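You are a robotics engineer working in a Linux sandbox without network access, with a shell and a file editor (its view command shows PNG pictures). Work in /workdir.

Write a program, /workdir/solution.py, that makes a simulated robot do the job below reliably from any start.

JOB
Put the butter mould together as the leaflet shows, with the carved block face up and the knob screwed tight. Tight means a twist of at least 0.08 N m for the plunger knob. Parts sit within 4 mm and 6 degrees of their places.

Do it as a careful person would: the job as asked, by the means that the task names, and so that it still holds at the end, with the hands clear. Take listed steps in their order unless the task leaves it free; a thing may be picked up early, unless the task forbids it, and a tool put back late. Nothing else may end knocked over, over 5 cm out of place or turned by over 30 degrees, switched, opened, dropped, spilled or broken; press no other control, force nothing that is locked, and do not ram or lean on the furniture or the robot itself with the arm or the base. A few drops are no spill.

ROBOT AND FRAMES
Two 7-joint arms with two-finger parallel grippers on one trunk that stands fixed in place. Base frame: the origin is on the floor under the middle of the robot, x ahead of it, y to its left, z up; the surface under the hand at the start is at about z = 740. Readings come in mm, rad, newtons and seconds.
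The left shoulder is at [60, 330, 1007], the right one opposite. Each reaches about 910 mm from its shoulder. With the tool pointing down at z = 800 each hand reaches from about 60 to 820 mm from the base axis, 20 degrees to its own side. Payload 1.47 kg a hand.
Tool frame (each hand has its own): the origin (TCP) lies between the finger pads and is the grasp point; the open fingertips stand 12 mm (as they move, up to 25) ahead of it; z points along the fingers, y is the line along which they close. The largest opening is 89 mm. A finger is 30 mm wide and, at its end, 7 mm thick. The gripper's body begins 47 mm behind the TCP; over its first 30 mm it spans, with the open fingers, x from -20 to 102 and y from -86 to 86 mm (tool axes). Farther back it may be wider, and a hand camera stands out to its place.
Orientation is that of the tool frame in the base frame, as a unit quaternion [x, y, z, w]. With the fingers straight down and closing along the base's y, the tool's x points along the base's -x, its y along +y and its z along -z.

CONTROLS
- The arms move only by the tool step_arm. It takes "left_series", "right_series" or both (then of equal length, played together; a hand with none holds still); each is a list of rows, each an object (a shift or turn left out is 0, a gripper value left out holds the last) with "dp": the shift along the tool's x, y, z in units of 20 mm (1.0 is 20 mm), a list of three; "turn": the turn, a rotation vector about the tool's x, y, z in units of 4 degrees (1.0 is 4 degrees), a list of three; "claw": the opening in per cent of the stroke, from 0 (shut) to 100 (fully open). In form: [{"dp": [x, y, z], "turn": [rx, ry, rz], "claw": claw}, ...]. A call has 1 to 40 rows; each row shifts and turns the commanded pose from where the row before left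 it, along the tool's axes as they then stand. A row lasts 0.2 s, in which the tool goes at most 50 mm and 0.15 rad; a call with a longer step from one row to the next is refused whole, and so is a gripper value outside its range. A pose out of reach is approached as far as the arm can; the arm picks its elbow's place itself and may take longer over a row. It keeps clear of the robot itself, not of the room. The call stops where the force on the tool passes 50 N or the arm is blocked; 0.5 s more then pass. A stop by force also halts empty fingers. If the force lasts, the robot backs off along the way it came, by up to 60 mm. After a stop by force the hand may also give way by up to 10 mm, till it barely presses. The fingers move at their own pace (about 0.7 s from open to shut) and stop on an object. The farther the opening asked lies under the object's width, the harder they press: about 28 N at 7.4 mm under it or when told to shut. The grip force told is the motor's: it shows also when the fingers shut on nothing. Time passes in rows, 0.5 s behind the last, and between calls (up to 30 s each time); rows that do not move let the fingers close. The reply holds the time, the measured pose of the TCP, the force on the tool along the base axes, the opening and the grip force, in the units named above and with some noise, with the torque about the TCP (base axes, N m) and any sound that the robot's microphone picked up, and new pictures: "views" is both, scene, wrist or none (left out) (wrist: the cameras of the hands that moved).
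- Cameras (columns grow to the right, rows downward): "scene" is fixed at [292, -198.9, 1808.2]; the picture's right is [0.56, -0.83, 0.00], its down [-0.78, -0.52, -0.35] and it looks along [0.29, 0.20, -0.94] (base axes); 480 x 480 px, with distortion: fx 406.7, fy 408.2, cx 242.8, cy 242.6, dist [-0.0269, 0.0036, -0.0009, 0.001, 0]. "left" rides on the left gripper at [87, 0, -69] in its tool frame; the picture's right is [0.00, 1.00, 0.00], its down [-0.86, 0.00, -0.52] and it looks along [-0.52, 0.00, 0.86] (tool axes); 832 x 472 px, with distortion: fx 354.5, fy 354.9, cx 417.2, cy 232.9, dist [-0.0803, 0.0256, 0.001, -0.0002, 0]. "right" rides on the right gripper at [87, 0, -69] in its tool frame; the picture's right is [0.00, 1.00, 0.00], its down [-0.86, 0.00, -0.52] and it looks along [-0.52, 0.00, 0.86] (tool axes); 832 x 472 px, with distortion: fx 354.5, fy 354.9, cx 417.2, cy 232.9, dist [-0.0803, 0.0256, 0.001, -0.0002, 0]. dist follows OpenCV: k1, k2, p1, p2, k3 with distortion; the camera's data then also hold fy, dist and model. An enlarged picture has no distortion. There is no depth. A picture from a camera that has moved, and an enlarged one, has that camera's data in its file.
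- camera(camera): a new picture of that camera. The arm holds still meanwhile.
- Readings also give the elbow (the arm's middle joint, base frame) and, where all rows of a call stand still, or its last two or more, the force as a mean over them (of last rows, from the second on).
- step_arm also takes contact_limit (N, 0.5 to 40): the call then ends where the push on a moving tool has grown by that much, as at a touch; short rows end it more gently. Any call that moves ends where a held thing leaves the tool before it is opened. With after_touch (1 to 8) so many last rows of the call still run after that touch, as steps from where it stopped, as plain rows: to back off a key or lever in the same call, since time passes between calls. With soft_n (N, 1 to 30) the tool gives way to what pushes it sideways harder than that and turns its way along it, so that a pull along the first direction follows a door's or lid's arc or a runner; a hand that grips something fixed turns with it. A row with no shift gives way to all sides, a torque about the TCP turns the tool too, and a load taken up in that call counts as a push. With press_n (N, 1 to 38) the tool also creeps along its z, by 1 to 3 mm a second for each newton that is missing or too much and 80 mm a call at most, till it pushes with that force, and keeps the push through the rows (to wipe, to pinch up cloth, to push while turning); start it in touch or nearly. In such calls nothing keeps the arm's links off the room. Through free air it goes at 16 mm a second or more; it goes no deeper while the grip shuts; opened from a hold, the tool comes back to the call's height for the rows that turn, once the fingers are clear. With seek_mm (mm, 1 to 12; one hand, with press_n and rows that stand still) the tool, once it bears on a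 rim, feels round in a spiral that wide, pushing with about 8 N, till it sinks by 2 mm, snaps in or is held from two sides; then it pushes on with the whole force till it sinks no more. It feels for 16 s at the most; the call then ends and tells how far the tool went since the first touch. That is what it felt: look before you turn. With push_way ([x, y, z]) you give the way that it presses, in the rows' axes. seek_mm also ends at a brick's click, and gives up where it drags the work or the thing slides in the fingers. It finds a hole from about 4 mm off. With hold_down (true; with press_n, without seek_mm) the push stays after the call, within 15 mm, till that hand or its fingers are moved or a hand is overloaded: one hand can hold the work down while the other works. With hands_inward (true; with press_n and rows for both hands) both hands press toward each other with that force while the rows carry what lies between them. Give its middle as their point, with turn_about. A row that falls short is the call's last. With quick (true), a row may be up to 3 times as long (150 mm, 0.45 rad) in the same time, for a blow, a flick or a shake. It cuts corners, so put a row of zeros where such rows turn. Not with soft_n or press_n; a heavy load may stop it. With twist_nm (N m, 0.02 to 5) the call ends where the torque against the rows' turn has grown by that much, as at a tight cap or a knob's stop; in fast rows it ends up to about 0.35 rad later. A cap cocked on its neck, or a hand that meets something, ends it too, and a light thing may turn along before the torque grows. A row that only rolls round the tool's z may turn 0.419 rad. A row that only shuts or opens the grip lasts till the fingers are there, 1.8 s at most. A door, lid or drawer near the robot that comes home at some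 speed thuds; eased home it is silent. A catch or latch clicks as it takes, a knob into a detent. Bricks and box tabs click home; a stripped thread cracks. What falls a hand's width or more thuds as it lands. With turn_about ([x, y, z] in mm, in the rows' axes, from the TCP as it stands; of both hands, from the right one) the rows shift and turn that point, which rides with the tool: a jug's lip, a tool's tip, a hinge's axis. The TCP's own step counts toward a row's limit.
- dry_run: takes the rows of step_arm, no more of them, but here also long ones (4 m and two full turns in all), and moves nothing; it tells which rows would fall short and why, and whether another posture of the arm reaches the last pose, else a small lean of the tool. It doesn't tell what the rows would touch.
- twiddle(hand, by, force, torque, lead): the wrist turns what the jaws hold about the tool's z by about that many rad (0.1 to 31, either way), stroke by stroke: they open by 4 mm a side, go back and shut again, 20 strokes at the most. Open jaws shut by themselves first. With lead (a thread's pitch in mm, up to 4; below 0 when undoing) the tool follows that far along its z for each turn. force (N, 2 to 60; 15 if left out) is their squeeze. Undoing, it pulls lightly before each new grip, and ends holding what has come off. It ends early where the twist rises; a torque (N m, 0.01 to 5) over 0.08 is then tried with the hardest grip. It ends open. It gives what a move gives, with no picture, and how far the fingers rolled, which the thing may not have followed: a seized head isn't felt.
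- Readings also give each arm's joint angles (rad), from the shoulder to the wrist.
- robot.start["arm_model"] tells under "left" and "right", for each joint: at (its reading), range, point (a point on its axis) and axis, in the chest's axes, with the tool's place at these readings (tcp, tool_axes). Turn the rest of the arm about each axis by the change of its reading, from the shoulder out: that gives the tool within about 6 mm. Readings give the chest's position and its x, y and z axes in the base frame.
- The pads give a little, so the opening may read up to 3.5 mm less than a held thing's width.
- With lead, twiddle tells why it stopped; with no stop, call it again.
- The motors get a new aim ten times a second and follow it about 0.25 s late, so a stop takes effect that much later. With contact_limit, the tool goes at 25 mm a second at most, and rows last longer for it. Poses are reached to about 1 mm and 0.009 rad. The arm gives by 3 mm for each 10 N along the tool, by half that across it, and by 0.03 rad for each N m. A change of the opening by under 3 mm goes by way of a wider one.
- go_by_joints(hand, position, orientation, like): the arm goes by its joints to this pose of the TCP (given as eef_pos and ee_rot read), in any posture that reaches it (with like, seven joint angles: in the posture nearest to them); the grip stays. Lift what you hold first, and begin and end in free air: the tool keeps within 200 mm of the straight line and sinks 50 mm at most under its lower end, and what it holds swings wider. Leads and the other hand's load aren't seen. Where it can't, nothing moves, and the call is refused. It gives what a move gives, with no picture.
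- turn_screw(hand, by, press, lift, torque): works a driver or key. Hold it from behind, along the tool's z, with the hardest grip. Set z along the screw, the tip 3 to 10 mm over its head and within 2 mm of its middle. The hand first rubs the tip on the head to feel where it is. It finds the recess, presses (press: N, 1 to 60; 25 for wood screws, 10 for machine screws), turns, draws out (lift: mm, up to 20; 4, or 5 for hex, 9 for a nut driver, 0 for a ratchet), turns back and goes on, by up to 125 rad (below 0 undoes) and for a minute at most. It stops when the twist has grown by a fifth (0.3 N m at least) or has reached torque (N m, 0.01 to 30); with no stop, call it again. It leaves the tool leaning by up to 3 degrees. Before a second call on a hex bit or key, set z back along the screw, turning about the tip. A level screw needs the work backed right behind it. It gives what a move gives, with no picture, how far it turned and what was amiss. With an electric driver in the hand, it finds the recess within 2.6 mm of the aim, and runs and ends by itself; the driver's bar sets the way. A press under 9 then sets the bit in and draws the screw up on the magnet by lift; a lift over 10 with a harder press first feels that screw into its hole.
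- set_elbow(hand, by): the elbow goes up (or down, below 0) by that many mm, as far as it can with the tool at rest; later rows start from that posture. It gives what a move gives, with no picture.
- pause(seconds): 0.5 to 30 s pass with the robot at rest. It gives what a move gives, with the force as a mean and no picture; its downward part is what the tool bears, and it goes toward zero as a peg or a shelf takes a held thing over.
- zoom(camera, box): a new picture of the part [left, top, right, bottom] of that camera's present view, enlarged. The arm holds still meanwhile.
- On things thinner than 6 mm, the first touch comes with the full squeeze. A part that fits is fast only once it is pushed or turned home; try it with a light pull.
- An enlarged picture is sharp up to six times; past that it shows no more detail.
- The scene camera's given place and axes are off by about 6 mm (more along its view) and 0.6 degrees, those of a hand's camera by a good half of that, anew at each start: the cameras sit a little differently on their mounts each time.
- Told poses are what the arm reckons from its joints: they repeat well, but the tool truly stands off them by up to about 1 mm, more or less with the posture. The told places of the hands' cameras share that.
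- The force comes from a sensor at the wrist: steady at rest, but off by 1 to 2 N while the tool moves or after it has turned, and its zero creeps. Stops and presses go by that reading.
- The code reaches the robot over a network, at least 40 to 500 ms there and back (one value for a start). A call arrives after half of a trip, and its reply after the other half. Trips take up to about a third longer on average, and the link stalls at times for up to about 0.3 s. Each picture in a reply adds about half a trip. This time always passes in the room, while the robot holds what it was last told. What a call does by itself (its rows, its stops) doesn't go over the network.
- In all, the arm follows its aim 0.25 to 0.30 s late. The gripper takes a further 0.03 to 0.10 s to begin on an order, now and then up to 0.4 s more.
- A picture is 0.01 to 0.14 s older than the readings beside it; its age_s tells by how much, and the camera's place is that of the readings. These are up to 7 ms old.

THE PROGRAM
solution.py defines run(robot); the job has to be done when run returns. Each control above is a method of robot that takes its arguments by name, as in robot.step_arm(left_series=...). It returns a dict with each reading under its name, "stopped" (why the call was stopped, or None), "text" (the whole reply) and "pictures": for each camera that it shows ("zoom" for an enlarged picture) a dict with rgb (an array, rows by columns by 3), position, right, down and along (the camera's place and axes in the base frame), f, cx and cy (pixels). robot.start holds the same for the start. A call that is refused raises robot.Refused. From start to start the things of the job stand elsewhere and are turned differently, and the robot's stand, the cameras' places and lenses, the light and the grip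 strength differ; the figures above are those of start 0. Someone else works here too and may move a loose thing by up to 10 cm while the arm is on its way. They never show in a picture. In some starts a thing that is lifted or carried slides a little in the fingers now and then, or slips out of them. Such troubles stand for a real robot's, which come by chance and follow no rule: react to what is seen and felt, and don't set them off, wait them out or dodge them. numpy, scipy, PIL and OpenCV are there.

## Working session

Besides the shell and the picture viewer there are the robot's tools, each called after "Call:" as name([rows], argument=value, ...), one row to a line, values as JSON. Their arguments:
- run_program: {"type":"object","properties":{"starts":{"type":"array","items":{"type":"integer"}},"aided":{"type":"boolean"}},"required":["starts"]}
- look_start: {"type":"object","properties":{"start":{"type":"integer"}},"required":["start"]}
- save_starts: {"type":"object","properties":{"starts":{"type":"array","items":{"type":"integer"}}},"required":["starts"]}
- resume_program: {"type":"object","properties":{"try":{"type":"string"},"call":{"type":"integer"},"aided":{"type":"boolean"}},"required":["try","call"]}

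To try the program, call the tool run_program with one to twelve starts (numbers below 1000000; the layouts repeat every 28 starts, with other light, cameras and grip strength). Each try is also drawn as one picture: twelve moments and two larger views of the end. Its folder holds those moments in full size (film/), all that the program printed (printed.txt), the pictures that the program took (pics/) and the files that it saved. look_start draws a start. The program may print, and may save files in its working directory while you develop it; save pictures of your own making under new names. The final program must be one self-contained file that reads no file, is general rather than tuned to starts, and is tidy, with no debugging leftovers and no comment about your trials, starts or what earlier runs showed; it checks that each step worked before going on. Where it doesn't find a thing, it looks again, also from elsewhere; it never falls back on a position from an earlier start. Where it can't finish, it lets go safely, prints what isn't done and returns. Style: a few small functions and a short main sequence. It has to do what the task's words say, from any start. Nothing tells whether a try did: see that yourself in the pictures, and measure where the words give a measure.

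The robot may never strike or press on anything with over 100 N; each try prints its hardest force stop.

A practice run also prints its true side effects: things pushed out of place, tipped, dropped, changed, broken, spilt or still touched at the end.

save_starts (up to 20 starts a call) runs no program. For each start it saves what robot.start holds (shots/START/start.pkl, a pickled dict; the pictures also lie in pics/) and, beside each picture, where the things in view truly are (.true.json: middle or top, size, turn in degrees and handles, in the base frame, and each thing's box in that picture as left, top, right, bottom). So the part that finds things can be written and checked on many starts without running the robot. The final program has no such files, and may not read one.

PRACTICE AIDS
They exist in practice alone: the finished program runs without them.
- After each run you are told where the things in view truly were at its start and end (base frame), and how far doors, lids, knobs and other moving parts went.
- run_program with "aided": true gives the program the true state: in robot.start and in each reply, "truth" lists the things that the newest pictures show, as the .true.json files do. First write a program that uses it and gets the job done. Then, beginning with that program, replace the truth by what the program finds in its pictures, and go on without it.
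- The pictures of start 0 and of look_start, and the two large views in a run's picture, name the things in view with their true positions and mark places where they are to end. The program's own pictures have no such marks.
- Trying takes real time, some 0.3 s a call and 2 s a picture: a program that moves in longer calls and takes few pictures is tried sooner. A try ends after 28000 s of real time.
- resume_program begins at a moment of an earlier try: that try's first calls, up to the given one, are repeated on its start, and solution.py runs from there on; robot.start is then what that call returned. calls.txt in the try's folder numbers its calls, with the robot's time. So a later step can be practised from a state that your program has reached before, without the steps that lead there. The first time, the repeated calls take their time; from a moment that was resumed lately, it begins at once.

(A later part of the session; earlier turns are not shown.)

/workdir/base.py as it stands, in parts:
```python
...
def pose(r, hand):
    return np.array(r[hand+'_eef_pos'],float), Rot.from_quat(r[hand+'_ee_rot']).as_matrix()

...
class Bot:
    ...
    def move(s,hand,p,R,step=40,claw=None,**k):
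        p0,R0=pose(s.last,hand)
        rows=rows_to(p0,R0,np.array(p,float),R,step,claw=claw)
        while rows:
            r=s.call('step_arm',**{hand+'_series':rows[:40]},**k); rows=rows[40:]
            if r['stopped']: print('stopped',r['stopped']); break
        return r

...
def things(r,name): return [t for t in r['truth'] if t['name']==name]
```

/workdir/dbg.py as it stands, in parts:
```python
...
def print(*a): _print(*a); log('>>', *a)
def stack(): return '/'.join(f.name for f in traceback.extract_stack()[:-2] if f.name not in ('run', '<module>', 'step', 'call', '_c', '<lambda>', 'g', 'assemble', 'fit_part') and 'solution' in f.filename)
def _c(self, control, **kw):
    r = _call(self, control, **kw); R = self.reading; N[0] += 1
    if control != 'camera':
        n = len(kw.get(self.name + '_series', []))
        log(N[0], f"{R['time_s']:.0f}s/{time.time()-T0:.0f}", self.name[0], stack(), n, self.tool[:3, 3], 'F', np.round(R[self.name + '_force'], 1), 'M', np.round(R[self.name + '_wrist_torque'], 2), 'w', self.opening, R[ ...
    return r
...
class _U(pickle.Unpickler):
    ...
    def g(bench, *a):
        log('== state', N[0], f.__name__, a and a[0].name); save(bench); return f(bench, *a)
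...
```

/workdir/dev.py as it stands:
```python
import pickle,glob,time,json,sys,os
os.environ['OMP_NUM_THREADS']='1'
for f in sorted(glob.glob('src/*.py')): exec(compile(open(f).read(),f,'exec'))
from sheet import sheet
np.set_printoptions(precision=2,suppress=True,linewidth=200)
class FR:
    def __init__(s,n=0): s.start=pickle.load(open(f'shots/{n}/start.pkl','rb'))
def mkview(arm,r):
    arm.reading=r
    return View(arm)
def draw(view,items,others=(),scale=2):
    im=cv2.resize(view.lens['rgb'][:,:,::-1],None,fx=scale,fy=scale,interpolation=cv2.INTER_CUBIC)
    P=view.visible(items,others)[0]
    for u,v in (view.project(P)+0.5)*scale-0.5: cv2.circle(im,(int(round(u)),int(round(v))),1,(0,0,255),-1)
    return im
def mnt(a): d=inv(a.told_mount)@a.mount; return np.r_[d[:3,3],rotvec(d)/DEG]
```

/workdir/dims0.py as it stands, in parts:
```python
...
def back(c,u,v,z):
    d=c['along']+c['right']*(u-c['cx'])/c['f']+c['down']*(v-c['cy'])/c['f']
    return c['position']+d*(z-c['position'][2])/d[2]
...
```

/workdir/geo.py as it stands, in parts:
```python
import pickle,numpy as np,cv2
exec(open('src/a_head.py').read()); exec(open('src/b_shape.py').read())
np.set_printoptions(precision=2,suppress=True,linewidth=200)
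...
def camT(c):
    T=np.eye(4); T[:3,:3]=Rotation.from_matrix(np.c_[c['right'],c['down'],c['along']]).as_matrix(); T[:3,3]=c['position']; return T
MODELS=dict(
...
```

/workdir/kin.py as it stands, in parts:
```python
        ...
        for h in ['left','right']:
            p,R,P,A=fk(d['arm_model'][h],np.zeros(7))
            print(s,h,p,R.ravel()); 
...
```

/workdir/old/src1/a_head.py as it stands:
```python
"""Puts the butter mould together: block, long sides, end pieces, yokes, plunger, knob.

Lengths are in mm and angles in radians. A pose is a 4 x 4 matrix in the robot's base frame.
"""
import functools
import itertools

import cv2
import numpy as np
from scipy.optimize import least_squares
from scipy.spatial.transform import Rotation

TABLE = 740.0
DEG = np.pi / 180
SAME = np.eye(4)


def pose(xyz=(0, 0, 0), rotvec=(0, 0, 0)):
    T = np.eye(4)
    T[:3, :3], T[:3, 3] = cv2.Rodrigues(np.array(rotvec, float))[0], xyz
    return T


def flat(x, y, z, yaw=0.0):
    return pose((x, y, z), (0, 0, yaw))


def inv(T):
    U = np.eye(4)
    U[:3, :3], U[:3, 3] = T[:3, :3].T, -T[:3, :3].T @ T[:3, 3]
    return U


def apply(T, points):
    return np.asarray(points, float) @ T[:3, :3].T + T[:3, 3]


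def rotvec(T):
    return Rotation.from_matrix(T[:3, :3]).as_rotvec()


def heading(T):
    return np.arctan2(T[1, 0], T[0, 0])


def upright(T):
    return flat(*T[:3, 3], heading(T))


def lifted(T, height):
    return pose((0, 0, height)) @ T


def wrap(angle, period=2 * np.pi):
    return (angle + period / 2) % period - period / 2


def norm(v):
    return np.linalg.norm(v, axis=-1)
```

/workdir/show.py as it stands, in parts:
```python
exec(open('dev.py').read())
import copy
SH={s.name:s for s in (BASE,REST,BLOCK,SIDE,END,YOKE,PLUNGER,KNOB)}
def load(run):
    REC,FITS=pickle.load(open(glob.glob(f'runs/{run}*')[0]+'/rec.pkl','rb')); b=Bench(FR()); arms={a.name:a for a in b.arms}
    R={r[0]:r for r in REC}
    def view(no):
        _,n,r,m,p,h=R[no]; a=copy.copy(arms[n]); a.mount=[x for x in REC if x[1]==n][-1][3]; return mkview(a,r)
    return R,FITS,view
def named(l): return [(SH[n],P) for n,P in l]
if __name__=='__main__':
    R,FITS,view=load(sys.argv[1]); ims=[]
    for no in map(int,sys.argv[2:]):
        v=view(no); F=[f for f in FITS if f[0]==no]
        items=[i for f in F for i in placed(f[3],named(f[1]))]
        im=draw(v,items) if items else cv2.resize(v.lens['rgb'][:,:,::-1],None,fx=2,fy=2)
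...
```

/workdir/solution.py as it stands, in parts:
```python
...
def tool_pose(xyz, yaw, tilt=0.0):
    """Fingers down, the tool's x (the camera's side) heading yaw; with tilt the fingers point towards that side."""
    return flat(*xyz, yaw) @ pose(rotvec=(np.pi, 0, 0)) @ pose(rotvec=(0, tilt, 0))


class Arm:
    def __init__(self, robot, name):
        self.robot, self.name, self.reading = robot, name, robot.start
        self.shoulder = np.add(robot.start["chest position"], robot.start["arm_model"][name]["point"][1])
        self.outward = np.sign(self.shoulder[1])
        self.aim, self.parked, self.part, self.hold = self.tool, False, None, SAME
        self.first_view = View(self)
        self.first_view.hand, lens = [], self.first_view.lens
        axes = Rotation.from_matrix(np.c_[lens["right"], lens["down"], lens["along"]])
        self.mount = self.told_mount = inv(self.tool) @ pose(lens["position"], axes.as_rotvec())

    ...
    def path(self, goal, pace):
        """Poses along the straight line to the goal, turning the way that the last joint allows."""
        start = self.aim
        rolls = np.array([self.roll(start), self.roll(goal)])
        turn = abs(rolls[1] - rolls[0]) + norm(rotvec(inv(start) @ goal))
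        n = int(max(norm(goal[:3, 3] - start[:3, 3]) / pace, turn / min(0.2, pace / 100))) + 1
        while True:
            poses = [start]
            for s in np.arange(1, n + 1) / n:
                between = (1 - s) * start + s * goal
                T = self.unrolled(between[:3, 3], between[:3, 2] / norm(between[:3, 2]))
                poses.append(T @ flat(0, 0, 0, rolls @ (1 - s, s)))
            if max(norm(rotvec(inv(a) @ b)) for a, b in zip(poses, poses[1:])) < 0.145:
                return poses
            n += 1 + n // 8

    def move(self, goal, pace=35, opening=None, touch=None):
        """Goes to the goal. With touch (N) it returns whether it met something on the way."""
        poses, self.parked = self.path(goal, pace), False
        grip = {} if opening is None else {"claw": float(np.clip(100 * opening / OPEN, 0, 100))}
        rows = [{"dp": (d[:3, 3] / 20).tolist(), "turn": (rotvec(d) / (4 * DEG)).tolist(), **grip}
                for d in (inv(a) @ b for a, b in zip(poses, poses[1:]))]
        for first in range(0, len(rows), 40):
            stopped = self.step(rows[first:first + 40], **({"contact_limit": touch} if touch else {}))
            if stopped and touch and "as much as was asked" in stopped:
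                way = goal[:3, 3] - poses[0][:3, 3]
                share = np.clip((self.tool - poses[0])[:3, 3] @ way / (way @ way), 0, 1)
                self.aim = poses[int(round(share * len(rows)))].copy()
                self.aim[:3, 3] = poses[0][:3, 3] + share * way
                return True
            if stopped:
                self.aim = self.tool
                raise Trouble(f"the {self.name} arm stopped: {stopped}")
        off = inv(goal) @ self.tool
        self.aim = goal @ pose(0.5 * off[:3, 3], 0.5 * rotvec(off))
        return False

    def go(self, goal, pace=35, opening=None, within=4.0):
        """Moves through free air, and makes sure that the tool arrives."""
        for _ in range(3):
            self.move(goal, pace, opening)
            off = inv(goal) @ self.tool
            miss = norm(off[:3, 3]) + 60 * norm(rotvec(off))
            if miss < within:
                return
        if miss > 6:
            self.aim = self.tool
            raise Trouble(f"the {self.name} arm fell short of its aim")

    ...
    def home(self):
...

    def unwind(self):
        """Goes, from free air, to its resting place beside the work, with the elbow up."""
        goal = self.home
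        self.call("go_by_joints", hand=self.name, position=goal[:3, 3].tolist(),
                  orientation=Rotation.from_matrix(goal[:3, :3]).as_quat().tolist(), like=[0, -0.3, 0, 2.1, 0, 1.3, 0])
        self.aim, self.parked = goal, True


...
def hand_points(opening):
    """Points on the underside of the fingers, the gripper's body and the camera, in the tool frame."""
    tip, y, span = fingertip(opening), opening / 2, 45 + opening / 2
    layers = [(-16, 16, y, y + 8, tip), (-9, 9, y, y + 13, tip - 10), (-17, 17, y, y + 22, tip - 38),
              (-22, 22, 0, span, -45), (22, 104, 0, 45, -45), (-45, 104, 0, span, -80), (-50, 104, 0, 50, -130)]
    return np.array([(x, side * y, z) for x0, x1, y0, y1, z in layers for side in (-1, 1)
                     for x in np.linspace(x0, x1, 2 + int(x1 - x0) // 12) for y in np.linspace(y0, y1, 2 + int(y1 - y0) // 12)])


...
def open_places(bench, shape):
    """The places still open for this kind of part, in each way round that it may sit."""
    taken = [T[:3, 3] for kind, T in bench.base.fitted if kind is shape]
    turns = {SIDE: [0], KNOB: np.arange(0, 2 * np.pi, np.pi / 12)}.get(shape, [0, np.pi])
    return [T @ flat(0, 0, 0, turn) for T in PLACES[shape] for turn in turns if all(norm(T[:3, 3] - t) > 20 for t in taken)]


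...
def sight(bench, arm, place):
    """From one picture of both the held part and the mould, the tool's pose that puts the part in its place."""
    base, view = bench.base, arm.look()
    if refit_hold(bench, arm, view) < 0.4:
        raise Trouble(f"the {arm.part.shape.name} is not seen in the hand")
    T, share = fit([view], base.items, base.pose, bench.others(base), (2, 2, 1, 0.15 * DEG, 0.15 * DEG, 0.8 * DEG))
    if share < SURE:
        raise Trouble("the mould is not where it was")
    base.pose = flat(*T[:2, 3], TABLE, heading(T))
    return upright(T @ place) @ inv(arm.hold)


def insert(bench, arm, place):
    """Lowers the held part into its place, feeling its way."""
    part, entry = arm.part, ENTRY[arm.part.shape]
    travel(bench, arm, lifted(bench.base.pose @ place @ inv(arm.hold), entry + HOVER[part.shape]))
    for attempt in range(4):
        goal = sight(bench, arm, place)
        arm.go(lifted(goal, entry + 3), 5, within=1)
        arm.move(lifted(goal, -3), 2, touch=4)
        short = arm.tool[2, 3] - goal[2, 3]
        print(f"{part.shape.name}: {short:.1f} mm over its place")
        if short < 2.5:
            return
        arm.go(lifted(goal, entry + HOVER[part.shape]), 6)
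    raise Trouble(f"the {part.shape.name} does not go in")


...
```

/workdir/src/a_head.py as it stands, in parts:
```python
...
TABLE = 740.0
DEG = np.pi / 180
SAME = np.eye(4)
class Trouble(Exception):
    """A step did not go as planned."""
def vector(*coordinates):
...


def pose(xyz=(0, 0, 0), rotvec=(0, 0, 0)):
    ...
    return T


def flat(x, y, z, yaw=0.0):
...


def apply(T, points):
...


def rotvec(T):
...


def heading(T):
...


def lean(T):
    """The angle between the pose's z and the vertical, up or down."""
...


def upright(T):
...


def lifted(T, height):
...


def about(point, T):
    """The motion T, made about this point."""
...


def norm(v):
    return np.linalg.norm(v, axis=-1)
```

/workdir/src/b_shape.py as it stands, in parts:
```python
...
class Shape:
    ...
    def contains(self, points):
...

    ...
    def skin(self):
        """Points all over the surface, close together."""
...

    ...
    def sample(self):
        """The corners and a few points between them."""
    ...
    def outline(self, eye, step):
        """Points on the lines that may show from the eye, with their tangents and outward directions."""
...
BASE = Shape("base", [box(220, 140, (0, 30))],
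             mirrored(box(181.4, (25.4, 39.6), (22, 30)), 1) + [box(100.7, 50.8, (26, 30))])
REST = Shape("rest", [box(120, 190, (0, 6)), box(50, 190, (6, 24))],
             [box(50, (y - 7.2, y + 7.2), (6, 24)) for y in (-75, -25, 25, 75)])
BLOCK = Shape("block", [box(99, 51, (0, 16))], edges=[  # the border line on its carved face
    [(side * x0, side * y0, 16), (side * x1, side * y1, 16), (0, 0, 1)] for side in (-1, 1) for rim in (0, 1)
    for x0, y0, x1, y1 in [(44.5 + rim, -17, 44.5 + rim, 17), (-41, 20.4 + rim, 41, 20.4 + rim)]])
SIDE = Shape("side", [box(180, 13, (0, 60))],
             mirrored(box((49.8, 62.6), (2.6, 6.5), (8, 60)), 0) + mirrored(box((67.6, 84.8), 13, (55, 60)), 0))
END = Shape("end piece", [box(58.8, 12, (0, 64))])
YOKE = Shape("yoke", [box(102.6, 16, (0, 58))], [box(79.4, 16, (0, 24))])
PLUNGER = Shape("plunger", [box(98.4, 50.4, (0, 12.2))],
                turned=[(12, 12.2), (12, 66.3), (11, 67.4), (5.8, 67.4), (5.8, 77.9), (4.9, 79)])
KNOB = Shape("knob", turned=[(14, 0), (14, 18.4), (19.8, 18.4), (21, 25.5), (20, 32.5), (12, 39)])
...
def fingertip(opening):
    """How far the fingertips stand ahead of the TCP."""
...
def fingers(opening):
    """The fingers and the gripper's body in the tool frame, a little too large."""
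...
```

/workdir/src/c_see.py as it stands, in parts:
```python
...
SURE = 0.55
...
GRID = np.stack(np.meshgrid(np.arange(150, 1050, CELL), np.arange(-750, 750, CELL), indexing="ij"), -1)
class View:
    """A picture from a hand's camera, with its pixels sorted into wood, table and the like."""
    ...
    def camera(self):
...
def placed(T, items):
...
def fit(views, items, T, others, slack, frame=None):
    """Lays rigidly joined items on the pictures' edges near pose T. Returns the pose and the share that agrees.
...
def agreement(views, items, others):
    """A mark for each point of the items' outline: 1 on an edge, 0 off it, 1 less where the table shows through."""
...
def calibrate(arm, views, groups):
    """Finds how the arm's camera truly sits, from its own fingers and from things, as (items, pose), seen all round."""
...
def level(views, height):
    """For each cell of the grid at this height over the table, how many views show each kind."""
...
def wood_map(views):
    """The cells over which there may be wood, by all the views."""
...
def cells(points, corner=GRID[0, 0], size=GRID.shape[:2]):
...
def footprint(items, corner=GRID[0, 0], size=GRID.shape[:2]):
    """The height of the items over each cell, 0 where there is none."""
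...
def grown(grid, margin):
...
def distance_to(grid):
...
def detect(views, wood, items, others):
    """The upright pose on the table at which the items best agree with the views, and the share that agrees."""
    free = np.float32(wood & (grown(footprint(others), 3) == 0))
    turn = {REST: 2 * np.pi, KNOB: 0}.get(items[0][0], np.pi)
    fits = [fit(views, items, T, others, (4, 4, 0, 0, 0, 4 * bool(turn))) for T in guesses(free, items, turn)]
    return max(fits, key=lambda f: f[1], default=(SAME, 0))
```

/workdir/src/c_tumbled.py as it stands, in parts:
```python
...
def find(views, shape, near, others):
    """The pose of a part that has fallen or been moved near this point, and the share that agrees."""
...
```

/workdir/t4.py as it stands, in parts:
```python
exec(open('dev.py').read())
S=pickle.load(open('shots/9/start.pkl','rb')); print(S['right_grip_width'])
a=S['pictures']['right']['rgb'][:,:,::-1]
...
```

```bash
cd /workdir && python3 - <<'E'
s=open('src/c_see.py').read()
s=s.replace("    turn = {REST: 2 * np.pi, KNOB: 0}.get(items[0][0], np.pi)\n","    turn = 0 if items[0][0] is KNOB else np.pi * min(len(items), 2)\n")
open('src/c_see.py','w').write(s)
s=open('src/a_head.py').read()
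s=s.replace('''    return np.linalg.norm(v, axis=-1)
''','''    return np.linalg.norm(v, axis=-1)


def unit(v):
    return v / norm(v)[..., None]


def bearing(angle):
    return vector(np.cos(angle), np.sin(angle), 0)
''')
open('src/a_head.py','w').write(s)
E
cat > src/d_arm.py <<'E'
# ---------------------------------------------------------------- arms

STRETCH = 640.0
OPEN = 88.8


def tool_pose(xyz, yaw, tilt=0.0):
    """Fingers down, the tool's x (the camera's side) heading yaw; with tilt the fingers point towards that side."""
    return pose(xyz, vector(0, 0, yaw)) @ pose(rotvec=(np.pi, 0, 0)) @ pose(rotvec=(0, tilt, 0))


def rows_through(poses, opening=None):
    grip = {} if opening is None else {"claw": float(np.clip(100 * opening / OPEN, 0, 100))}
    return [{"dp": (step[:3, 3] / 20).tolist(), "turn": (rotvec(step) / (4 * DEG)).tolist(), **grip}
            for step in inv(poses[:-1]) @ poses[1:]]


class Arm:
    """One arm with its camera. It keeps the pose last ordered (aim), and the part held with its pose in the tool."""

    def __init__(self, robot, name):
        self.robot, self.name, self.reading = robot, name, robot.start
        self.shoulder = np.add(robot.start["chest position"], robot.start["arm_model"][name]["point"][1])
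        self.outward = np.sign(self.shoulder[1])
        self.home = tool_pose((400, 430 * self.outward, 1030), 0)
        self.aim, self.parked, self.part, self.hold, self.width = self.tool, False, None, SAME, 0
        self.first_view = View(self)
        self.first_view.hand, lens = [], self.first_view.lens
        axes = Rotation.from_matrix(np.c_[lens["right"], lens["down"], lens["along"]])
        self.mount = self.told_mount = inv(self.tool) @ pose(lens["position"], axes.as_rotvec())

    @property
    def tool(self):
        turn = Rotation.from_quat(self.reading[self.name + "_ee_rot"])
        return pose(self.reading[self.name + "_eef_pos"], turn.as_rotvec())

    @property
    def opening(self):
        return self.reading[self.name + "_grip_width"]

    @property
    def holding(self):
        return self.part is not None and abs(self.opening - self.width + 1) < 4.5

    def call(self, control, **arguments):
        try:
            self.reading = {**self.reading, **getattr(self.robot, control)(**arguments)}
        except self.robot.Refused as refusal:
            raise Trouble(f"{control} was refused: {refusal}")
        return self.reading["stopped"] or ""

    def step(self, rows, **options):
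        """Plays the rows; returns whether the touch asked for ended them."""
        for first in range(0, len(rows), 40):
            stopped = self.call("step_arm", **{self.name + "_series": rows[first:first + 40]}, **options)
            slipped = self.part and not self.holding
            if "as much as was asked" in stopped and not slipped:
                return True
            if stopped or slipped:
                self.aim = self.tool
                raise Trouble(f"the {self.part.shape.name} slipped out" if slipped else f"the {self.name} arm {stopped}")
        return False

    def look(self):
        self.call("camera", camera=self.name)
        return View(self)

    def unrolled(self, xyz, axis):
        """The tool's pose with this place and axis when the last joint is near its middle."""
        out = unit((xyz - 247 * axis - self.shoulder) * (1, 1, 0))
        x = out - (axis - (0, 0, 1)) * (out * axis).sum(-1, keepdims=True) / (1.0001 - axis[..., 2:])
        T, y = pose(xyz), unit(np.cross(axis, x))
        T[..., :3, :3] = np.stack([np.cross(y, axis), y, axis], -1)
        return T

    def roll(self, T):
        return heading(self.unrolled(T[..., :3, 3], T[..., :3, 2]).swapaxes(-1, -2) @ T)

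    def wrist(self, T):
        return self.unrolled(T[..., :3, 3], T[..., :3, 2])[..., :3, :] @ (-76, 0, -247, 1)

    def stretch(self, T):
        return norm(self.wrist(T) - self.shoulder)

    def reaches(self, T, spare=0):
        wrist, axis = self.wrist(T), T[..., :3, 2]
        stretch, out = norm(wrist - self.shoulder), unit((wrist - self.shoulder) * (1, 1, 0))
        return ((stretch > 240) & (stretch < STRETCH - spare) & (wrist[..., 0] > 180) & (abs(self.roll(T)) < 140 * DEG)
                & (axis[..., 2] < -0.17) & ((axis * out).sum(-1) > -0.6) & (abs(np.cross(axis, out)[..., 2]) < 0.7))

    def path(self, goal, pace):
        """Poses along the straight line to the goal, turning the way that the last joint allows."""
        start = self.aim
        turn = norm(rotvec(inv(start) @ goal))
        n = int(max(norm(goal[:3, 3] - start[:3, 3]), 150 * turn) / pace) + 1
        while True:
            line = np.linspace(start, goal, n + 1)
            rolls = np.linspace(self.roll(start), self.roll(goal), n + 1)
            poses = self.unrolled(line[:, :3, 3], unit(line[:, :3, 2])) @ flat(0, 0, 0, rolls)
            if norm(rotvec(inv(poses[:-1]) @ poses[1:])).max() < 0.145:
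                return poses
            n += 1 + n // 8

    def follow(self, poses, opening=None, touch=None):
        """Goes through the poses. With touch (N) it returns whether it met something on a straight way."""
        self.parked = False
        if self.step(rows_through(poses, opening), **({"contact_limit": touch} if touch else {})):
            way = (poses[-1] - poses[0])[:3, 3]
            share = np.clip((self.tool - poses[0])[:3, 3] @ way / (way @ way), 0, 1)
            self.aim = poses[round(share * (len(poses) - 1))].copy()
            self.aim[:3, 3] = poses[0][:3, 3] + share * way
            return True
        off = inv(poses[-1]) @ self.tool
        self.aim = poses[-1] @ pose(0.5 * off[:3, 3], 0.5 * rotvec(off))
        return False

    def feel(self, goal, touch, pace=2):
        return self.follow(self.path(goal, pace), touch=touch)

    def miss(self, goal):
        off = inv(goal) @ self.tool
        return norm(off[:3, 3]) + 60 * norm(rotvec(off))

    def go(self, goal, pace=35, within=3.0):
        """Moves through free air, and makes sure that the tool arrives."""
        for _ in range(3):
            if self.miss(goal) > within:
                self.follow(self.path(goal, pace))
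        if self.miss(goal) > 6:
            self.aim = self.tool
            raise Trouble(f"the {self.name} arm fell short of its aim")

    def wipe(self, poses, force):
        """Goes through level poses while it presses down lightly."""
        self.step(rows_through(poses), press_n=force, push_way=(-self.aim[2, :3]).tolist())
        self.aim = lifted(poses[-1], self.tool[2, 3] - poses[-1][2, 3])

    def grip(self, opening):
        self.step(rows_through(np.array([SAME] * 3), opening))

    def park(self):
        """Rests beside the work."""
        self.go(lifted(self.aim, max(0, 960 - self.aim[2, 3])), 40)
        self.go(self.home, 45, within=6)
        self.parked = True

    def unwind(self):
        """Goes, from free air, to its resting place in a posture with the elbow up."""
        self.call("go_by_joints", hand=self.name, position=self.home[:3, 3].tolist(), like=[0, -0.3, 0, 2.1, 0, 1.3, 0],
                  orientation=Rotation.from_matrix(self.home[:3, :3]).as_quat().tolist())
        self.aim, self.parked = self.home, True


@functools.lru_cache
def hand_points(opening):
    """Points on the underside of the fingers, the gripper's body and the camera, in the tool frame."""
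    tip, y, span = fingertip(opening), opening / 2, 45 + opening / 2
    layers = [(-16, 16, y, y + 8, tip), (-9, 9, y, y + 13, tip - 10), (-16, 16, y, y + 8, tip - 20),
              (-17, 17, y, y + 22, tip - 38), (-22, 22, 0, span, -45), (22, 104, 0, 45, -45),
              (-45, 104, 0, span, -80), (-50, 104, 0, 50, -130)]
    return np.array([(x, side * y, z) for x0, x1, y0, y1, z in layers for side in (-1, 1)
                     for x in np.linspace(x0, x1, 2 + int((x1 - x0) // (5 - z / 5).clip(12)))
                     for y in np.linspace(y0, y1, 2 + int((y1 - y0) // (5 - z / 5).clip(12)))])


def clearance(arm, heights, poses, points):
    """How far the wrist, and these points of the tool, stay over what stands under them at each pose."""
    ball = np.vstack([60 * bearing(np.arange(8) * np.pi / 4) - (0, 0, 45), (0, 0, -75)])
    points = np.concatenate([apply(poses, points), arm.wrist(poses)[:, None] + ball], 1)
    return (points[..., 2] - TABLE - heights[cells(points)]).min(1)


E
sed -i 's/(5 - z \/ 5).clip(12)/max(12, 5 - z \/ 5)/g' src/d_arm.py
cat > src/e_bench.py <<'E'
# ---------------------------------------------------------------- the bench

RACK = [(END, flat(0, -75, 6)), (END, flat(0, -25, 6)), (SIDE, flat(0, 25, 6, np.pi)), (SIDE, flat(0, 75, 6, np.pi))]
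SURVEY = [((600, 350, 1040), 0, 36), ((510, 310, 1060), 95, 12), ((600, 80, 1040), -23, 28), ((480, -120, 1060), -100, 15)]


class Thing:
    """A shape where it was last seen, with the parts that sit in it."""

    def __init__(self, shape, T, fitted=()):
        self.shape, self.pose, self.fitted, self.lost = shape, T, list(fitted), False

    @property
    def items(self):
        return [(self.shape, SAME), *self.fitted]


class Bench:
    """The two arms and what is known of the things on the table."""

    def __init__(self, robot):
        self.arms, self.random = [Arm(robot, name) for name in ("left", "right")], np.random.default_rng(0)
        self.things, self.base, self.rest, self.busy, self.tight = [], None, None, None, False
        self.unknown = self.clutter = None

    def others(self, *but):
        return [item for thing in self.things if not (thing in but or thing.lost) for item in placed(thing.pose, thing.items)]

    def heights(self, margin, *but):
        heights = grown(footprint(self.others(*but)), margin)
        return heights + 2.5 * (heights > 0)

    def nearest_arm(self, point):
        return min(self.arms, key=lambda arm: norm(point - arm.shoulder))

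    def make_room(self, arm):
        for other in self.arms:
            if other is not arm and not other.parked:
                other.park()


def travel(bench, arm, goal, opening=None):
    """Up, across over what stands on the way, and down to the goal. A part is carried low, so that it cannot fall far."""
    bench.make_room(arm)
    points = hand_points(round(max(arm.opening, opening or 0)))
    if arm.part:
        points = np.vstack([points, apply(arm.hold, arm.part.shape.sample)])
    poses = arm.path(goal, 15 if arm.part else 32)
    safe = poses[:, 2, 3] + 11 - clearance(arm, bench.heights(12, arm.part), poses, points)
    safe = grey_closing(safe, 5) if arm.part else np.maximum(safe.max(), poses[:, 2, 3])
    safe[[0, -1]] = np.maximum(safe, poses[:, 2, 3])[[0, -1]]
    rows = np.arange(len(poses))
    poses[:, 2, 3] = (safe - 30 * abs(rows[:, None] - rows)).max(1)
    arm.go(poses[0], 15)
    arm.follow(np.concatenate([[arm.aim], poses[1:]]), opening)
    arm.go(poses[-1])
    arm.go(goal, 15)


def survey(bench, offset=(0, 0, 0)):
    """Pictures of the whole table from both hands."""
    views = []
    for arm, ((x, y, z), yaw, tilt) in itertools.product(bench.arms, SURVEY):
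        travel(bench, arm, tool_pose(np.add((x, y * arm.outward, z), offset), yaw * arm.outward * DEG, tilt * DEG), 10)
        views.append(arm.look())
    return views


def look_round(bench, point):
    """Pictures of a place from four sides."""
    arm, views = bench.nearest_arm(point), []
    out = (point - arm.shoulder) * (1, 1, 0)
    for yaw in np.arctan2(out[1], out[0]) + (np.array([-110, -37, 37, 110]) + bench.random.uniform(-8, 8)) * DEG:
        spot = out + 70 * bearing(yaw)
        spot = unit(spot) * np.clip(norm(spot), 380, 620)
        tilt = np.clip(31 * DEG + np.arctan(((out - spot) @ bearing(yaw) - 87) / 260), 0, 40 * DEG)
        travel(bench, arm, tool_pose((*(arm.shoulder + spot)[:2], 965), yaw, tilt), 10)
        views.append(arm.look())
    return views


def take_stock(bench, offset):
    """Finds the parts, and whatever else stands on the table."""
    bench.things = []
    views = survey(bench, offset)
    base, _ = detect(views, wood_map(views), [(BASE, SAME)], [])
    for arm in bench.arms:
        calibrate(arm, views, [([(BASE, SAME)], base)])
    wood = wood_map(views)
    for shape in (BASE, REST, PLUNGER, BLOCK, YOKE, YOKE, KNOB):
        thing = Thing(shape, SAME, RACK if shape is REST else ())
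        thing.pose, share = detect(views, wood, thing.items, bench.others())
        if share < SURE:
            raise Trouble(f"the {shape.name} is not found")
        bench.things.append(thing)
    for arm in bench.arms:
        calibrate(arm, views, [(thing.items, thing.pose) for thing in bench.things])
    for thing in bench.things:
        thing.pose, _ = fit(views, thing.items, thing.pose, bench.others(thing), (3, 3, 0, 0, 0, 2))
    wood, other, green = level(views, 0)
    unknown = (green == 0) & (grown(footprint(bench.others()), 20) == 0)
    bench.unknown, bench.clutter = (cv2.morphologyEx(np.uint8(grid), cv2.MORPH_OPEN, np.ones((9, 9)))
                                    for grid in (unknown, unknown & (wood + other > 0)))
    bench.base, bench.rest = bench.things[:2]


def settled(shape, T):
    """The pose without the slight lean and height that a fit leaves on a thing that rests squarely."""
    k = abs(T[2, :3]).argmax()
    level_it = np.cross(T[:3, k] * np.sign(T[2, k]), (0, 0, 1))
    if norm(level_it) * norm(shape.bounds[1] - shape.middle) < 1.8:
        T = about(apply(T, shape.middle), pose(rotvec=level_it)) @ T
    low = apply(T, shape.points)[:, 2].min() - TABLE
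    return lifted(T, -low) if low < 2.5 else T


def update(bench, views, things):
    """Checks each of these things that is in view against where it should be, and finds those that are not there."""
    doubtful = []
    for thing in things:
        others, T, share = bench.others(thing), thing.pose, 0
        if not thing.lost:
            if len(agreement(views, placed(T, thing.items), others)) < 150:
                continue
            T, share = fit(views, thing.items, T, others, (2, 2, 1, 0.7, 0.7, 1.5))
        if share > 0.7:
            thing.pose = settled(thing.shape, T)
        else:
            thing.lost = True
            doubtful.append((thing, (T, share + 0.05)))
    for thing, near_old in doubtful:
        others = bench.others()
        found = (detect(views, wood_map(views), thing.items, others) if thing.shape in (BASE, REST)
                 else find(views, thing.shape, apply(thing.pose, thing.shape.middle), others))
        T, share = max(found, near_old, key=lambda f: f[1])
        if share > SURE:
            thing.pose, thing.lost = settled(thing.shape, T), False


def look_again(bench, point):
    """Finds out how things stand round this point, and all over the table if something is not there."""
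    views = look_round(bench, point)
    update(bench, views, [bench.base, bench.rest])
    if not bench.base.lost:
        bench.things += [Thing(*item) for item in placed(bench.base.pose, bench.base.fitted)]
        bench.base.fitted = []
    update(bench, views, bench.things[2:])
    lost = [thing for thing in bench.things if thing.lost]
    if lost:
        update(bench, survey(bench, bench.random.uniform(-20, 20, 3)), lost)


E
cat > src/f_hand.py <<'E'
# ---------------------------------------------------------------- handling

# A grip: the tool's pose in the part's frame before and after the fingers shut, the width held, the opening before.
Grip = collections.namedtuple("Grip", "start held width opening")
BACK = pose((0, 0, -45))


def is_clear(bench, arm, heights, poses, opening):
    """Whether the hand at each pose keeps off the table and all that stands on it."""
    clear, points = np.ones(len(poses), bool), hand_points(round(opening))
    for some in (points[::9], points):
        clear[clear] = clearance(arm, heights, poses[clear], some) > 1.5
    clear[clear] = ~bench.clutter[cells(apply(poses[clear], points[::3]))].any(1)
    return clear


def pick(bench, arm, part, grip):
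    """Looks at the part from close by, and grips it."""
    bench.busy, name, others = part, part.shape.name, bench.others(part)
    travel(bench, arm, part.pose @ grip.start @ BACK, grip.opening)
    T, share = fit([arm.look()], part.items, part.pose, others, (3, 3, 0.3, 0, 0, 2.5))
    if share < SURE:
        raise Trouble(f"the {name} is not where it was")
    part.pose = lifted(T, (part.pose - T)[2, 3])
    goal = part.pose @ grip.start
    arm.go(goal @ BACK)
    if arm.feel(goal, 6, 5) and arm.miss(goal) > 4:
        arm.go(goal @ BACK, 15)
        raise Trouble(f"the fingers met something on their way to the {name}")
    arm.grip(grip.width - 9)
    arm.part, arm.width = part, grip.width
    arm.hold = inv(arm.tool) @ goal @ inv(grip.held)
    if not arm.holding:
        release(arm, grip.opening)
        raise Trouble(f"the fingers did not get the {name}")
    T, _ = fit([arm.look()], part.items, goal @ inv(grip.held), others, (1.5, 1.5, 0.7, 0.1, 0.1, 1))
    arm.hold = inv(arm.tool) @ T


def release(arm, opening):
    """Lets go of the part, and draws the hand back."""
    arm.part.pose, arm.part = arm.tool @ arm.hold, None
    arm.grip(opening)
    arm.go(arm.aim @ BACK, 10)


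def refit_hold(bench, arm, view):
    """Measures how the part sits in the fingers, where it may have slid."""
    part = arm.part
    spin, nod = (2 if part.shape in kinds else 0.15 for kinds in ([PLUNGER, KNOB], [KNOB]))
    kept, slid = (fit([view], part.items, view.tool @ arm.hold, bench.others(part), slack, view.tool)
                  for slack in [(0.2, 0.2, 0.1, 0.05, 0.05, spin / 6), (2.5, 0.7, 2.5, nod, 2, spin)])
    part.pose, share = slid if slid[1] > kept[1] + 0.04 else kept
    arm.hold = inv(view.tool) @ part.pose
    return share


def set_down(bench, arm, goal):
    """Sets the held part down on the table, at this pose."""
    part = arm.part
    travel(bench, arm, lifted(goal @ inv(arm.hold), 14))
    refit_hold(bench, arm, arm.look())
    down = goal @ inv(arm.hold)
    arm.go(lifted(down, 10), 5)
    arm.feel(lifted(down, -4), 3)
    release(arm, arm.width + 14)
    part.pose = goal


def spots_for(bench, arm, part, lie, held, start):
    """Free places where the hand, with this grip, can set the part down in this lie; the handiest first."""
    spots = GRID[::12, ::12].reshape(-1, 2)
    room = distance_to(footprint(bench.others(part)) + bench.unknown)
    spots = spots[(room[cells(spots)] > 40) & (norm(spots - arm.shoulder[:2]) < 760)]
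    goals = (flat(*spots.T, 0)[:, None] @ flat(0, 0, 0, np.arange(18) * 20 * DEG) @ lie).reshape(-1, 4, 4)
    goals = goals[arm.reaches(goals @ held, 30) & arm.reaches(lifted(goals @ held @ BACK, 30), 30)]
    tools, gaps = goals @ held, room[cells(apply(goals, part.shape.sample[::5]))].min(1, initial=60)
    aslant = abs(np.cross(tools[:, :3, 2], unit(tools[:, :3, 3] - arm.shoulder))[:, 2])
    cost = (norm((tools - start)[:, :2, 3]) + 40 * abs(arm.roll(tools) - arm.roll(start)) + 0.5 * abs(arm.stretch(tools) - 480)
            + 300 * aslant - 3 * gaps + bench.random.uniform(0, 30, len(goals)))
    goals = goals[gaps > 25][np.argsort(cost[gaps > 25])[:1500]]
    return goals[is_clear(bench, arm, bench.heights(15, part), goals @ held, 70)]


E
cat > src/f_shift.py <<'E'
# ---------------------------------------------------------------- bringing a part upright and within reach

def round_clamps(height, width, face, least):
    return [(flat(0, 0, height, turn * DEG), width, face, least) for turn in range(0, 180, 30)]


# Where a part may be pinched: a frame whose y runs from pad to pad, the width, the face, the least share to cover.
ALONG_Z, ALONG_X = (np.pi / 2, 0, 0), (0, 0, np.pi / 2)
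CLAMPS = {
    BLOCK: [(pose((0, 0, 8)), 51, (99, 16), 0.1), (pose((0, 0, 8), ALONG_Z), 16, (99, 51), 0.2)],
    SIDE: [(pose((0, 0, 30)), 13, (180, 60), 0.2), (pose((0, 0, 30), ALONG_Z), 60, (130, 13), 0.15)],
    END: [(pose((0, 0, 32)), 12, (59, 64), 0.15), (pose((0, 0, 32), ALONG_X), 58.8, (12, 64), 0.1),
          (pose((0, 0, 32), ALONG_Z), 64, (59, 12), 0.1)],
    YOKE: [(pose((0, 0, 41)), 16, (102, 34), 0.2), (pose((0, 0, 41), ALONG_Z), 34, (79, 16), 0.15)],
    PLUNGER: [(pose((0, 0, 6)), 50.4, (98, 12), 0.2), *round_clamps(42, 24, (7, 48), 0.4)],
    KNOB: [(pose((0, 0, 19.5), ALONG_Z), 39, (18, 18), 0.5), *round_clamps(25.5, 42, (10, 10), 0.6)]}
# The ways to rest on the table, and how many regrips each lies from upright: upright, on an end, flat, upside down.
LIES = pose(rotvec=np.array([(0, 0, 0), (0, 1, 0), (0, -1, 0), (1, 0, 0), (-1, 0, 0), (2, 0, 0)]) * np.pi / 2)
REGRIPS = np.array([0, 1, 1, 2, 2, 2])


def resting(shape, lie):
    T = LIES[lie] @ pose(-shape.middle)
    return lifted(T, TABLE - apply(T, shape.points)[:, 2].min())


@functools.lru_cache
def pinches(width, face, least):
    """Tool poses, in a clamp's frame, that put the pads on its face; and how weak each hold is."""
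    random, n = np.random.default_rng(0), 40000
    pad = vector(*np.ix_(np.linspace(-13, 13, 7), [0], np.linspace(-38, -3, 9))).reshape(-1, 3)
    tips = random.uniform(-1, 1, (n, 3)) * (min(face[0] / 2 + 18, 80), 0, face[1] / 2 + 18)
    poses = pose(tips, vector(0, random.uniform(-np.pi, np.pi, n), 0)) @ flat(0, 0, 0, random.integers(2, size=n) * np.pi)
    points = apply(np.float32(poses), np.float32(pad))[..., ::2]
    on = (np.array(face) / 8 + 0.5 - abs(points) / 4).clip(0, 1).prod(-1)
    share = on.sum(1) / on.sum(1).max()
    lever = norm((points * on[..., None]).sum(1) / (on.sum(1, keepdims=True) + 1e-9))
    return (poses @ pose((0, 0, -fingertip(width))))[share > least], (40 * (1 - share) + 0.7 * lever)[share > least]


def touches_hand(points, opening):
    """Whether any of the points, in the tool frame, lies in the fingers, the gripper's body or its camera."""
    near = (abs(points - (30, 0, -90)) < (76, 50, 48)).all(-1)
    return (near | fingers(round(opening)).contains(points)).any(-1)


@functools.lru_cache
def grips(shape):
    """For each clamp its width and its grips, with their costs and the best lie in which each can set the part down."""
    found = []
    for frame, width, face, least in CLAMPS[shape]:
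        held, weak = pinches(width, face, least)
        free = ~touches_hand(apply(inv(frame @ held), shape.sample[::3]), width + 8)
        held, costs = frame @ held[free], []
        for lie, regrips in enumerate(REGRIPS):
            tools = resting(shape, lie) @ held
            low = (tools[:, 2, :3] @ hand_points(round(width + 14)).T).min(1) + tools[:, 2, 3] - TABLE
            wrist = tools[:, 2, 3] - TABLE - 247 * tools[:, 2, 2] - 76 * np.sin(lean(tools))
            can = (low > 2) & (wrist > 85) & (tools[:, 2, 2] < -0.25)
            costs.append(np.where(can, weak[free] + (lean(tools) / DEG) ** 2 / 60 + 500 * regrips, np.inf))
        can = np.isfinite(costs).any(0)
        found.append((width, held[can], np.min(costs, 0)[can], np.argmin(costs, 0)[can]))
    return found


def takes(bench, part, T, regrips=3, margin=5, askew=0.0):
    """Ways to take the part at T and leave it under so many regrips from upright: (arm, grip, lie), the best first."""
    shape, heights, found = part.shape, bench.heights(margin, part), []
    turned = about(apply(T, shape.middle), flat(0, 0, 0, askew)) @ T
    for arm, (width, held, costs, lies) in itertools.product(bench.arms, grips(shape)):
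        opening = min(OPEN, width / np.cos(askew) + 36 * np.tan(abs(askew)) + 3.2 * margin)
        tools = turned @ held
        left = np.flatnonzero((REGRIPS[lies] < regrips) & (tools[:, 2, 2] < -0.25))
        for poses in (tools, lifted(tools, 30), tools @ BACK):
            left = left[arm.reaches(poses[left], 4)]
        for poses in (tools, tools @ pose((0, 0, -20)), tools @ BACK):
            left = left[is_clear(bench, arm, heights, poses[left], opening)]
        cost = costs[left] + (lean(tools[left]) / DEG) ** 2 / 60 + 5 * abs(arm.roll(tools[left]))
        cost += bench.random.uniform(0, 6, len(left))
        for lie in np.unique(lies[left]):
            best = (k for k in np.argsort(cost) if lies[left[k]] == lie)
            free = (k for k in itertools.islice(best, 60) if not touches_hand(apply(inv(tools[left[k]]) @ T, shape.skin[::5]), opening))
            found += [(cost[k], arm, Grip(inv(T) @ tools[left[k]], held[left[k]], width, opening), lie)
                      for k in itertools.islice(free, 2)]
    return [way[1:] for way in sorted(found, key=lambda way: way[0])]


def plan_shift(bench, part, wanted):
    """An arm, a grip and a goal that leave the part upright where it is wanted, or a regrip nearer to that."""
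    for margin, askew in [(5, 0), (2.5, 0)] + [(4, side * angle * DEG) for angle in (15, 28, 40) for side in (-1, 1)]:
        for arm, grip, lie in takes(bench, part, part.pose, 3, margin, askew)[:12]:
            goals = spots_for(bench, arm, part, resting(part.shape, lie), grip.held, part.pose @ grip.start)
            for goal in goals[(np.arange(25) ** 2 * len(goals)) // 625] if lie and len(goals) else goals:
                if takes(bench, part, goal, REGRIPS[lie]) if lie else wanted(goal):
                    return arm, grip, goal


def drag(bench, part):
    """Draws a part that is too far to grip towards the robot, with the shut fingertips on its top."""
    points = apply(part.pose, part.shape.points)
    top = np.r_[apply(part.pose, part.shape.middle)[:2], points[:, 2].max()]
    arm = bench.nearest_arm(top)
    out = unit((top - arm.shoulder) * (1, 1, 0))
    T = tool_pose(top - 8 * out, np.arctan2(out[1], out[0]), 45 * DEG) @ pose((16, 0, -fingertip(0)))
    if norm((top - arm.shoulder)[:2]) < 680 or not arm.reaches(T, -8):
        raise Trouble(f"no hand can take the {part.shape.name}")
    room = distance_to(footprint(bench.others(part)))
    ways = [-length * bearing(np.arctan2(out[1], out[0]) + turn * DEG) for length in (130, 100, 70) for turn in (0, -20, 20, -40, 40)]
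    way = max(ways, key=lambda way: min(15, room[cells(np.linspace(points + 0.2 * way, points + way, 12))].min()))
    travel(bench, arm, lifted(T, 12), 0)
    if arm.feel(lifted(T, -4), 3):
        arm.wipe(arm.path(pose(way) @ arm.aim, 5), 5)
        part.pose = pose(way) @ part.pose
    arm.go(lifted(arm.aim, 40), 15)
    look_again(bench, part.pose[:3, 3])


def shift_part(bench, part, wanted):
    """Brings a part one step nearer to standing upright at a spot that passes the wanted test."""
    bench.busy = part
    plan = plan_shift(bench, part, wanted)
    if plan:
        arm, grip, goal = plan
        pick(bench, arm, part, grip)
        set_down(bench, arm, goal)
    else:
        drag(bench, part)


E
cat > src/g_job.py <<'E'
# ---------------------------------------------------------------- the mould

ORDER = BLOCK, SIDE, SIDE, END, END, YOKE, YOKE, PLUNGER, KNOB
# The places of each kind of part in the base's frame; how far over its place it begins to go in, and waits.
PLACES = {BLOCK: [flat(0, 0, 26)], SIDE: [flat(0, -32.5, 22), flat(0, 32.5, 22, np.pi)],
          END: [flat(x, 0, 30, np.pi / 2) for x in (-56.2, 56.2)], YOKE: [flat(x, 0, 53, np.pi / 2) for x in (-76.2, 76.2)],
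          PLUNGER: [flat(0, 0, 42)], KNOB: [flat(0, 0, 109.4)]}
ENTRY = {BLOCK: 4, SIDE: 20, END: 52, YOKE: 29, PLUNGER: 52, KNOB: 11.6}
HOVER = {BLOCK: 18, SIDE: 28, END: 64, YOKE: 47, PLUNGER: 66, KNOB: 40}
# The grip on an upright part: width between the pads, height of the fingertips on the part, spare opening.
GRASP = {BASE: (50.8, 24.5, 7), BLOCK: (51, 4, 16), SIDE: (13, 32, 16), END: (12, 36, 16),
         YOKE: (16, 45.5, 18), PLUNGER: (24, 44, 18), KNOB: (42, 12, 18)}


def upright_grip(shape, yaw, shift=0.0):
    width, height, spare = GRASP[shape]
    T = tool_pose(vector(shift, 0, height + fingertip(width)), yaw)
    return Grip(T, T, width, width + spare)


def base_moves(bench):
    """The best way to slide the base: its goal, grip and arm, the loose parts in the way, and the lane that it needs."""
    base = bench.base
    shifts = np.array([(0, 0, 0)] + [(x - base.pose[0, 3], y - base.pose[1, 3], turn) for x in range(340, 641, 20)
                                     for y in range(-120, 121, 20) for turn in range(-90, 91, 15)])

    def slid(share):
        return flat(*(base.pose[:2, 3] + share * shifts[:, :2]).T, TABLE, heading(base.pose) + share * shifts[:, 2] * DEG)

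    goals = slid(1)
    used = apply(goals, [(76, 0, 0), (-76, 0, 0), (0, 33, 0), (0, -33, 0)])
    reach = np.max([norm((used - arm.shoulder)[..., :2]).max(1) for arm in bench.arms], 0)
    cost = reach.clip(600) + 0.2 * norm(shifts[:, :2]) + 0.2 * abs(shifts[:, 2]) + 30 * shifts.any(1)
    rim = BASE.outline(np.array([300, 0, 300]), 12)[0]
    swept = np.array([np.float32(apply(slid(share), rim[rim[:, 2] == 0])[..., :2]) for share in np.linspace(0, 1, 14)])
    loose, under = bench.things[2:], cells(swept)

    def meets(grid):
        gaps = distance_to(grid)[under].min(2)
        return (gaps < np.minimum(gaps[0] - 2, 15)).any(0)

    blocked = np.array([meets(footprint(placed(thing.pose, thing.items))) for thing in loose])
    barred = meets(bench.unknown + footprint(bench.others(base, *loose))) | (reach > 680)
    for k in np.argsort(cost + 150 * blocked.sum(0) + 1e4 * barred)[:(~barred).sum()]:
        if k == 0:
            return None
        for arm, shift, yaw in itertools.product(bench.arms, (-70, 70), (0, np.pi)):
            grip = upright_grip(BASE, yaw, shift)
            tools = np.array([base.pose, goals[k]]) @ grip.held
            if arm.reaches(lifted(tools, 45), 4).all() and arm.stretch(tools).min() > 270 and np.ptp(arm.roll(tools)) < np.pi:
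                in_way = [thing for thing, hit in zip(loose, blocked[:, k]) if hit]
                return goals[k], grip, arm, in_way, cv2.convexHull(swept[:, k].reshape(-1, 2))


def place_base(bench):
    """Takes a step towards having the base where both hands reach all of it; returns whether it is there."""
    move = base_moves(bench)
    if not move:
        return True
    goal, grip, arm, in_way, lane = move
    if in_way:
        shift_part(bench, in_way[0], lambda T: cv2.pointPolygonTest(lane, tuple(T[:2, 3]), True) < -85)
        return False
    pick(bench, arm, bench.base, grip)
    arm.follow(arm.path(goal @ inv(bench.base.pose) @ arm.aim, 8))
    release(arm, grip.opening)
    bench.base.pose = goal
    sight_base(bench, arm.look())
    return True


def sight_base(bench, view):
    """The base's pose as this view shows it."""
    base = bench.base
    T, share = fit([view], base.items, base.pose, bench.others(base), (2, 2, 1, 0.15, 0.15, 0.8))
    if share < SURE:
        raise Trouble("the mould is not where it was")
    base.pose = flat(*T[:2, 3], TABLE, heading(T))
    return T


def open_places(bench, shape):
    """The places still open for this kind of part, in each way round that it may sit."""
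    taken = [T[:3, 3] for kind, T in bench.base.fitted if kind is shape]
    turns = {SIDE: [0], KNOB: np.arange(24) * 15 * DEG}.get(shape, [0, np.pi])
    return np.array([T @ flat(0, 0, 0, turn) for T in PLACES[shape] for turn in turns
                     if all(norm(T[:3, 3] - other) > 20 for other in taken)])


def seat_of(bench, part, height=2.0):
    """The part's pose in the base's frame, if it sits in an open place."""
    for place in open_places(bench, part.shape):
        off = inv(bench.base.pose @ place) @ part.pose
        turn = rotvec(off) * (1, 1, 0.3 if part.shape is KNOB else 1)
        if norm(off[:2, 3]) < 2.5 and abs(off[2, 3]) < height and norm(turn) < 4 * DEG and not part.lost:
            return place @ flat(*off[:2, 3], 0, heading(off))


def missing(bench):
    """Counts the parts that are seen in their places as fitted, and lists the kinds still to go in."""
    for part in bench.things[2:]:
        seat = seat_of(bench, part)
        if seat is not None and (bench.tight or part.shape is not KNOB):
            bench.things.remove(part)
            bench.base.fitted.append((part.shape, seat))
    left = list(ORDER)
    for shape, _ in bench.base.fitted:
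        left.remove(shape)
    return left


def loose_part(bench, shape):
    """A part of this kind from the table, else from the rest."""
    if not any(thing.shape is shape for thing in bench.things):
        rest = bench.rest
        _, T = rest.fitted.pop([kind for kind, _ in rest.fitted].index(shape))
        bench.things.append(Thing(shape, rest.pose @ T))
    return next(thing for thing in bench.things if thing.shape is shape)


def choose(bench, heights, shape, T):
    """The arm, grip and place that take an upright part at T straight into the mould, if there are any."""
    yaws = np.arange(0, 360, 15 if shape in (PLUNGER, KNOB) else 180) * DEG
    shifts, places, plans = 25 * np.cos(yaws) * (shape is SIDE), open_places(bench, shape), []
    grip = upright_grip(shape, yaws, shifts)
    starts, ends = T @ grip.held, lifted(bench.base.pose @ places[:, None] @ grip.held, HOVER[shape])
    for arm in bench.arms if T[2, 2] > 0.99999 else ():
        can = arm.reaches(lifted(starts, 70)) & is_clear(bench, arm, heights, starts, grip.opening)
        for place, tools in zip(places, ends) if can.any() else ():
            cost = (arm.roll(starts) ** 2 + arm.roll(tools) ** 2 + abs(np.sin(2 * yaws)) * (shape is PLUNGER)
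                    + np.maximum(arm.stretch(starts), arm.stretch(tools)) / 50)
            plans += [(cost[k], arm, k, place) for k in np.flatnonzero(can & arm.reaches(tools))]
    if plans:
        _, arm, k, place = min(plans, key=lambda plan: plan[0])
        return arm, upright_grip(shape, yaws[k], shifts[k]), place


def line_up(bench, arm, place):
    """From one picture of both the held part and the mould, brings the part just over its place.

    Returns the tool's pose with the part in its place.
    """
    shape = arm.part.shape
    view = arm.look()
    if refit_hold(bench, arm, view) < 0.5:
        raise Trouble(f"the {shape.name} is not seen as it should sit in the hand")
    goal = upright(sight_base(bench, view) @ place) @ inv(arm.hold)
    arm.go(lifted(goal, ENTRY[shape] + 4), 5, within=1)
    return goal


def jiggle(arm):
    """Circles under a light push, so that a part which rests on a rim finds its way in."""
    angle = np.linspace(0, 6 * np.pi, 31)
    size = np.sin(angle / 6)
    arm.wipe(arm.aim @ pose(2.2 * size[:, None] * bearing(angle), vector(0, 0, 0.7 * DEG * size * np.sin(1.6 * angle))), 4)


def insert(bench, arm, place):
    """Lowers the held part into its place, feeling its way."""
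    shape = arm.part.shape
    for _ in range(2):
        goal = line_up(bench, arm, place)
        for tries_left in (2, 1, 0):
            arm.feel(lifted(arm.aim, goal[2, 3] - 4 - arm.aim[2, 3]), 4)
            if arm.tool[2, 3] - goal[2, 3] < 2:
                return
            if tries_left:
                jiggle(arm)
        arm.go(lifted(goal, HOVER[shape]), 6)
    raise Trouble(f"the {shape.name} does not go in")


def set_on_thread(bench, arm, place):
    """Sets the held knob on the plunger's thread."""
    goal = line_up(bench, arm, place)
    if norm(arm.hold[:2, 3]) > 1.5 or lean(arm.hold) > 2.5 * DEG:
        raise Trouble("the knob sits askew in the fingers")
    if not arm.feel(lifted(goal, ENTRY[KNOB] - 6), 4, 1):
        raise Trouble("the knob does not meet the thread")


def tighten(bench, arm):
    """Turns the held knob until the twist rises to well over what counts as tight."""
    for _ in range(5):
        stopped = arm.call("twiddle", hand=arm.name, by=20, force=15, torque=0.15, lead=2)
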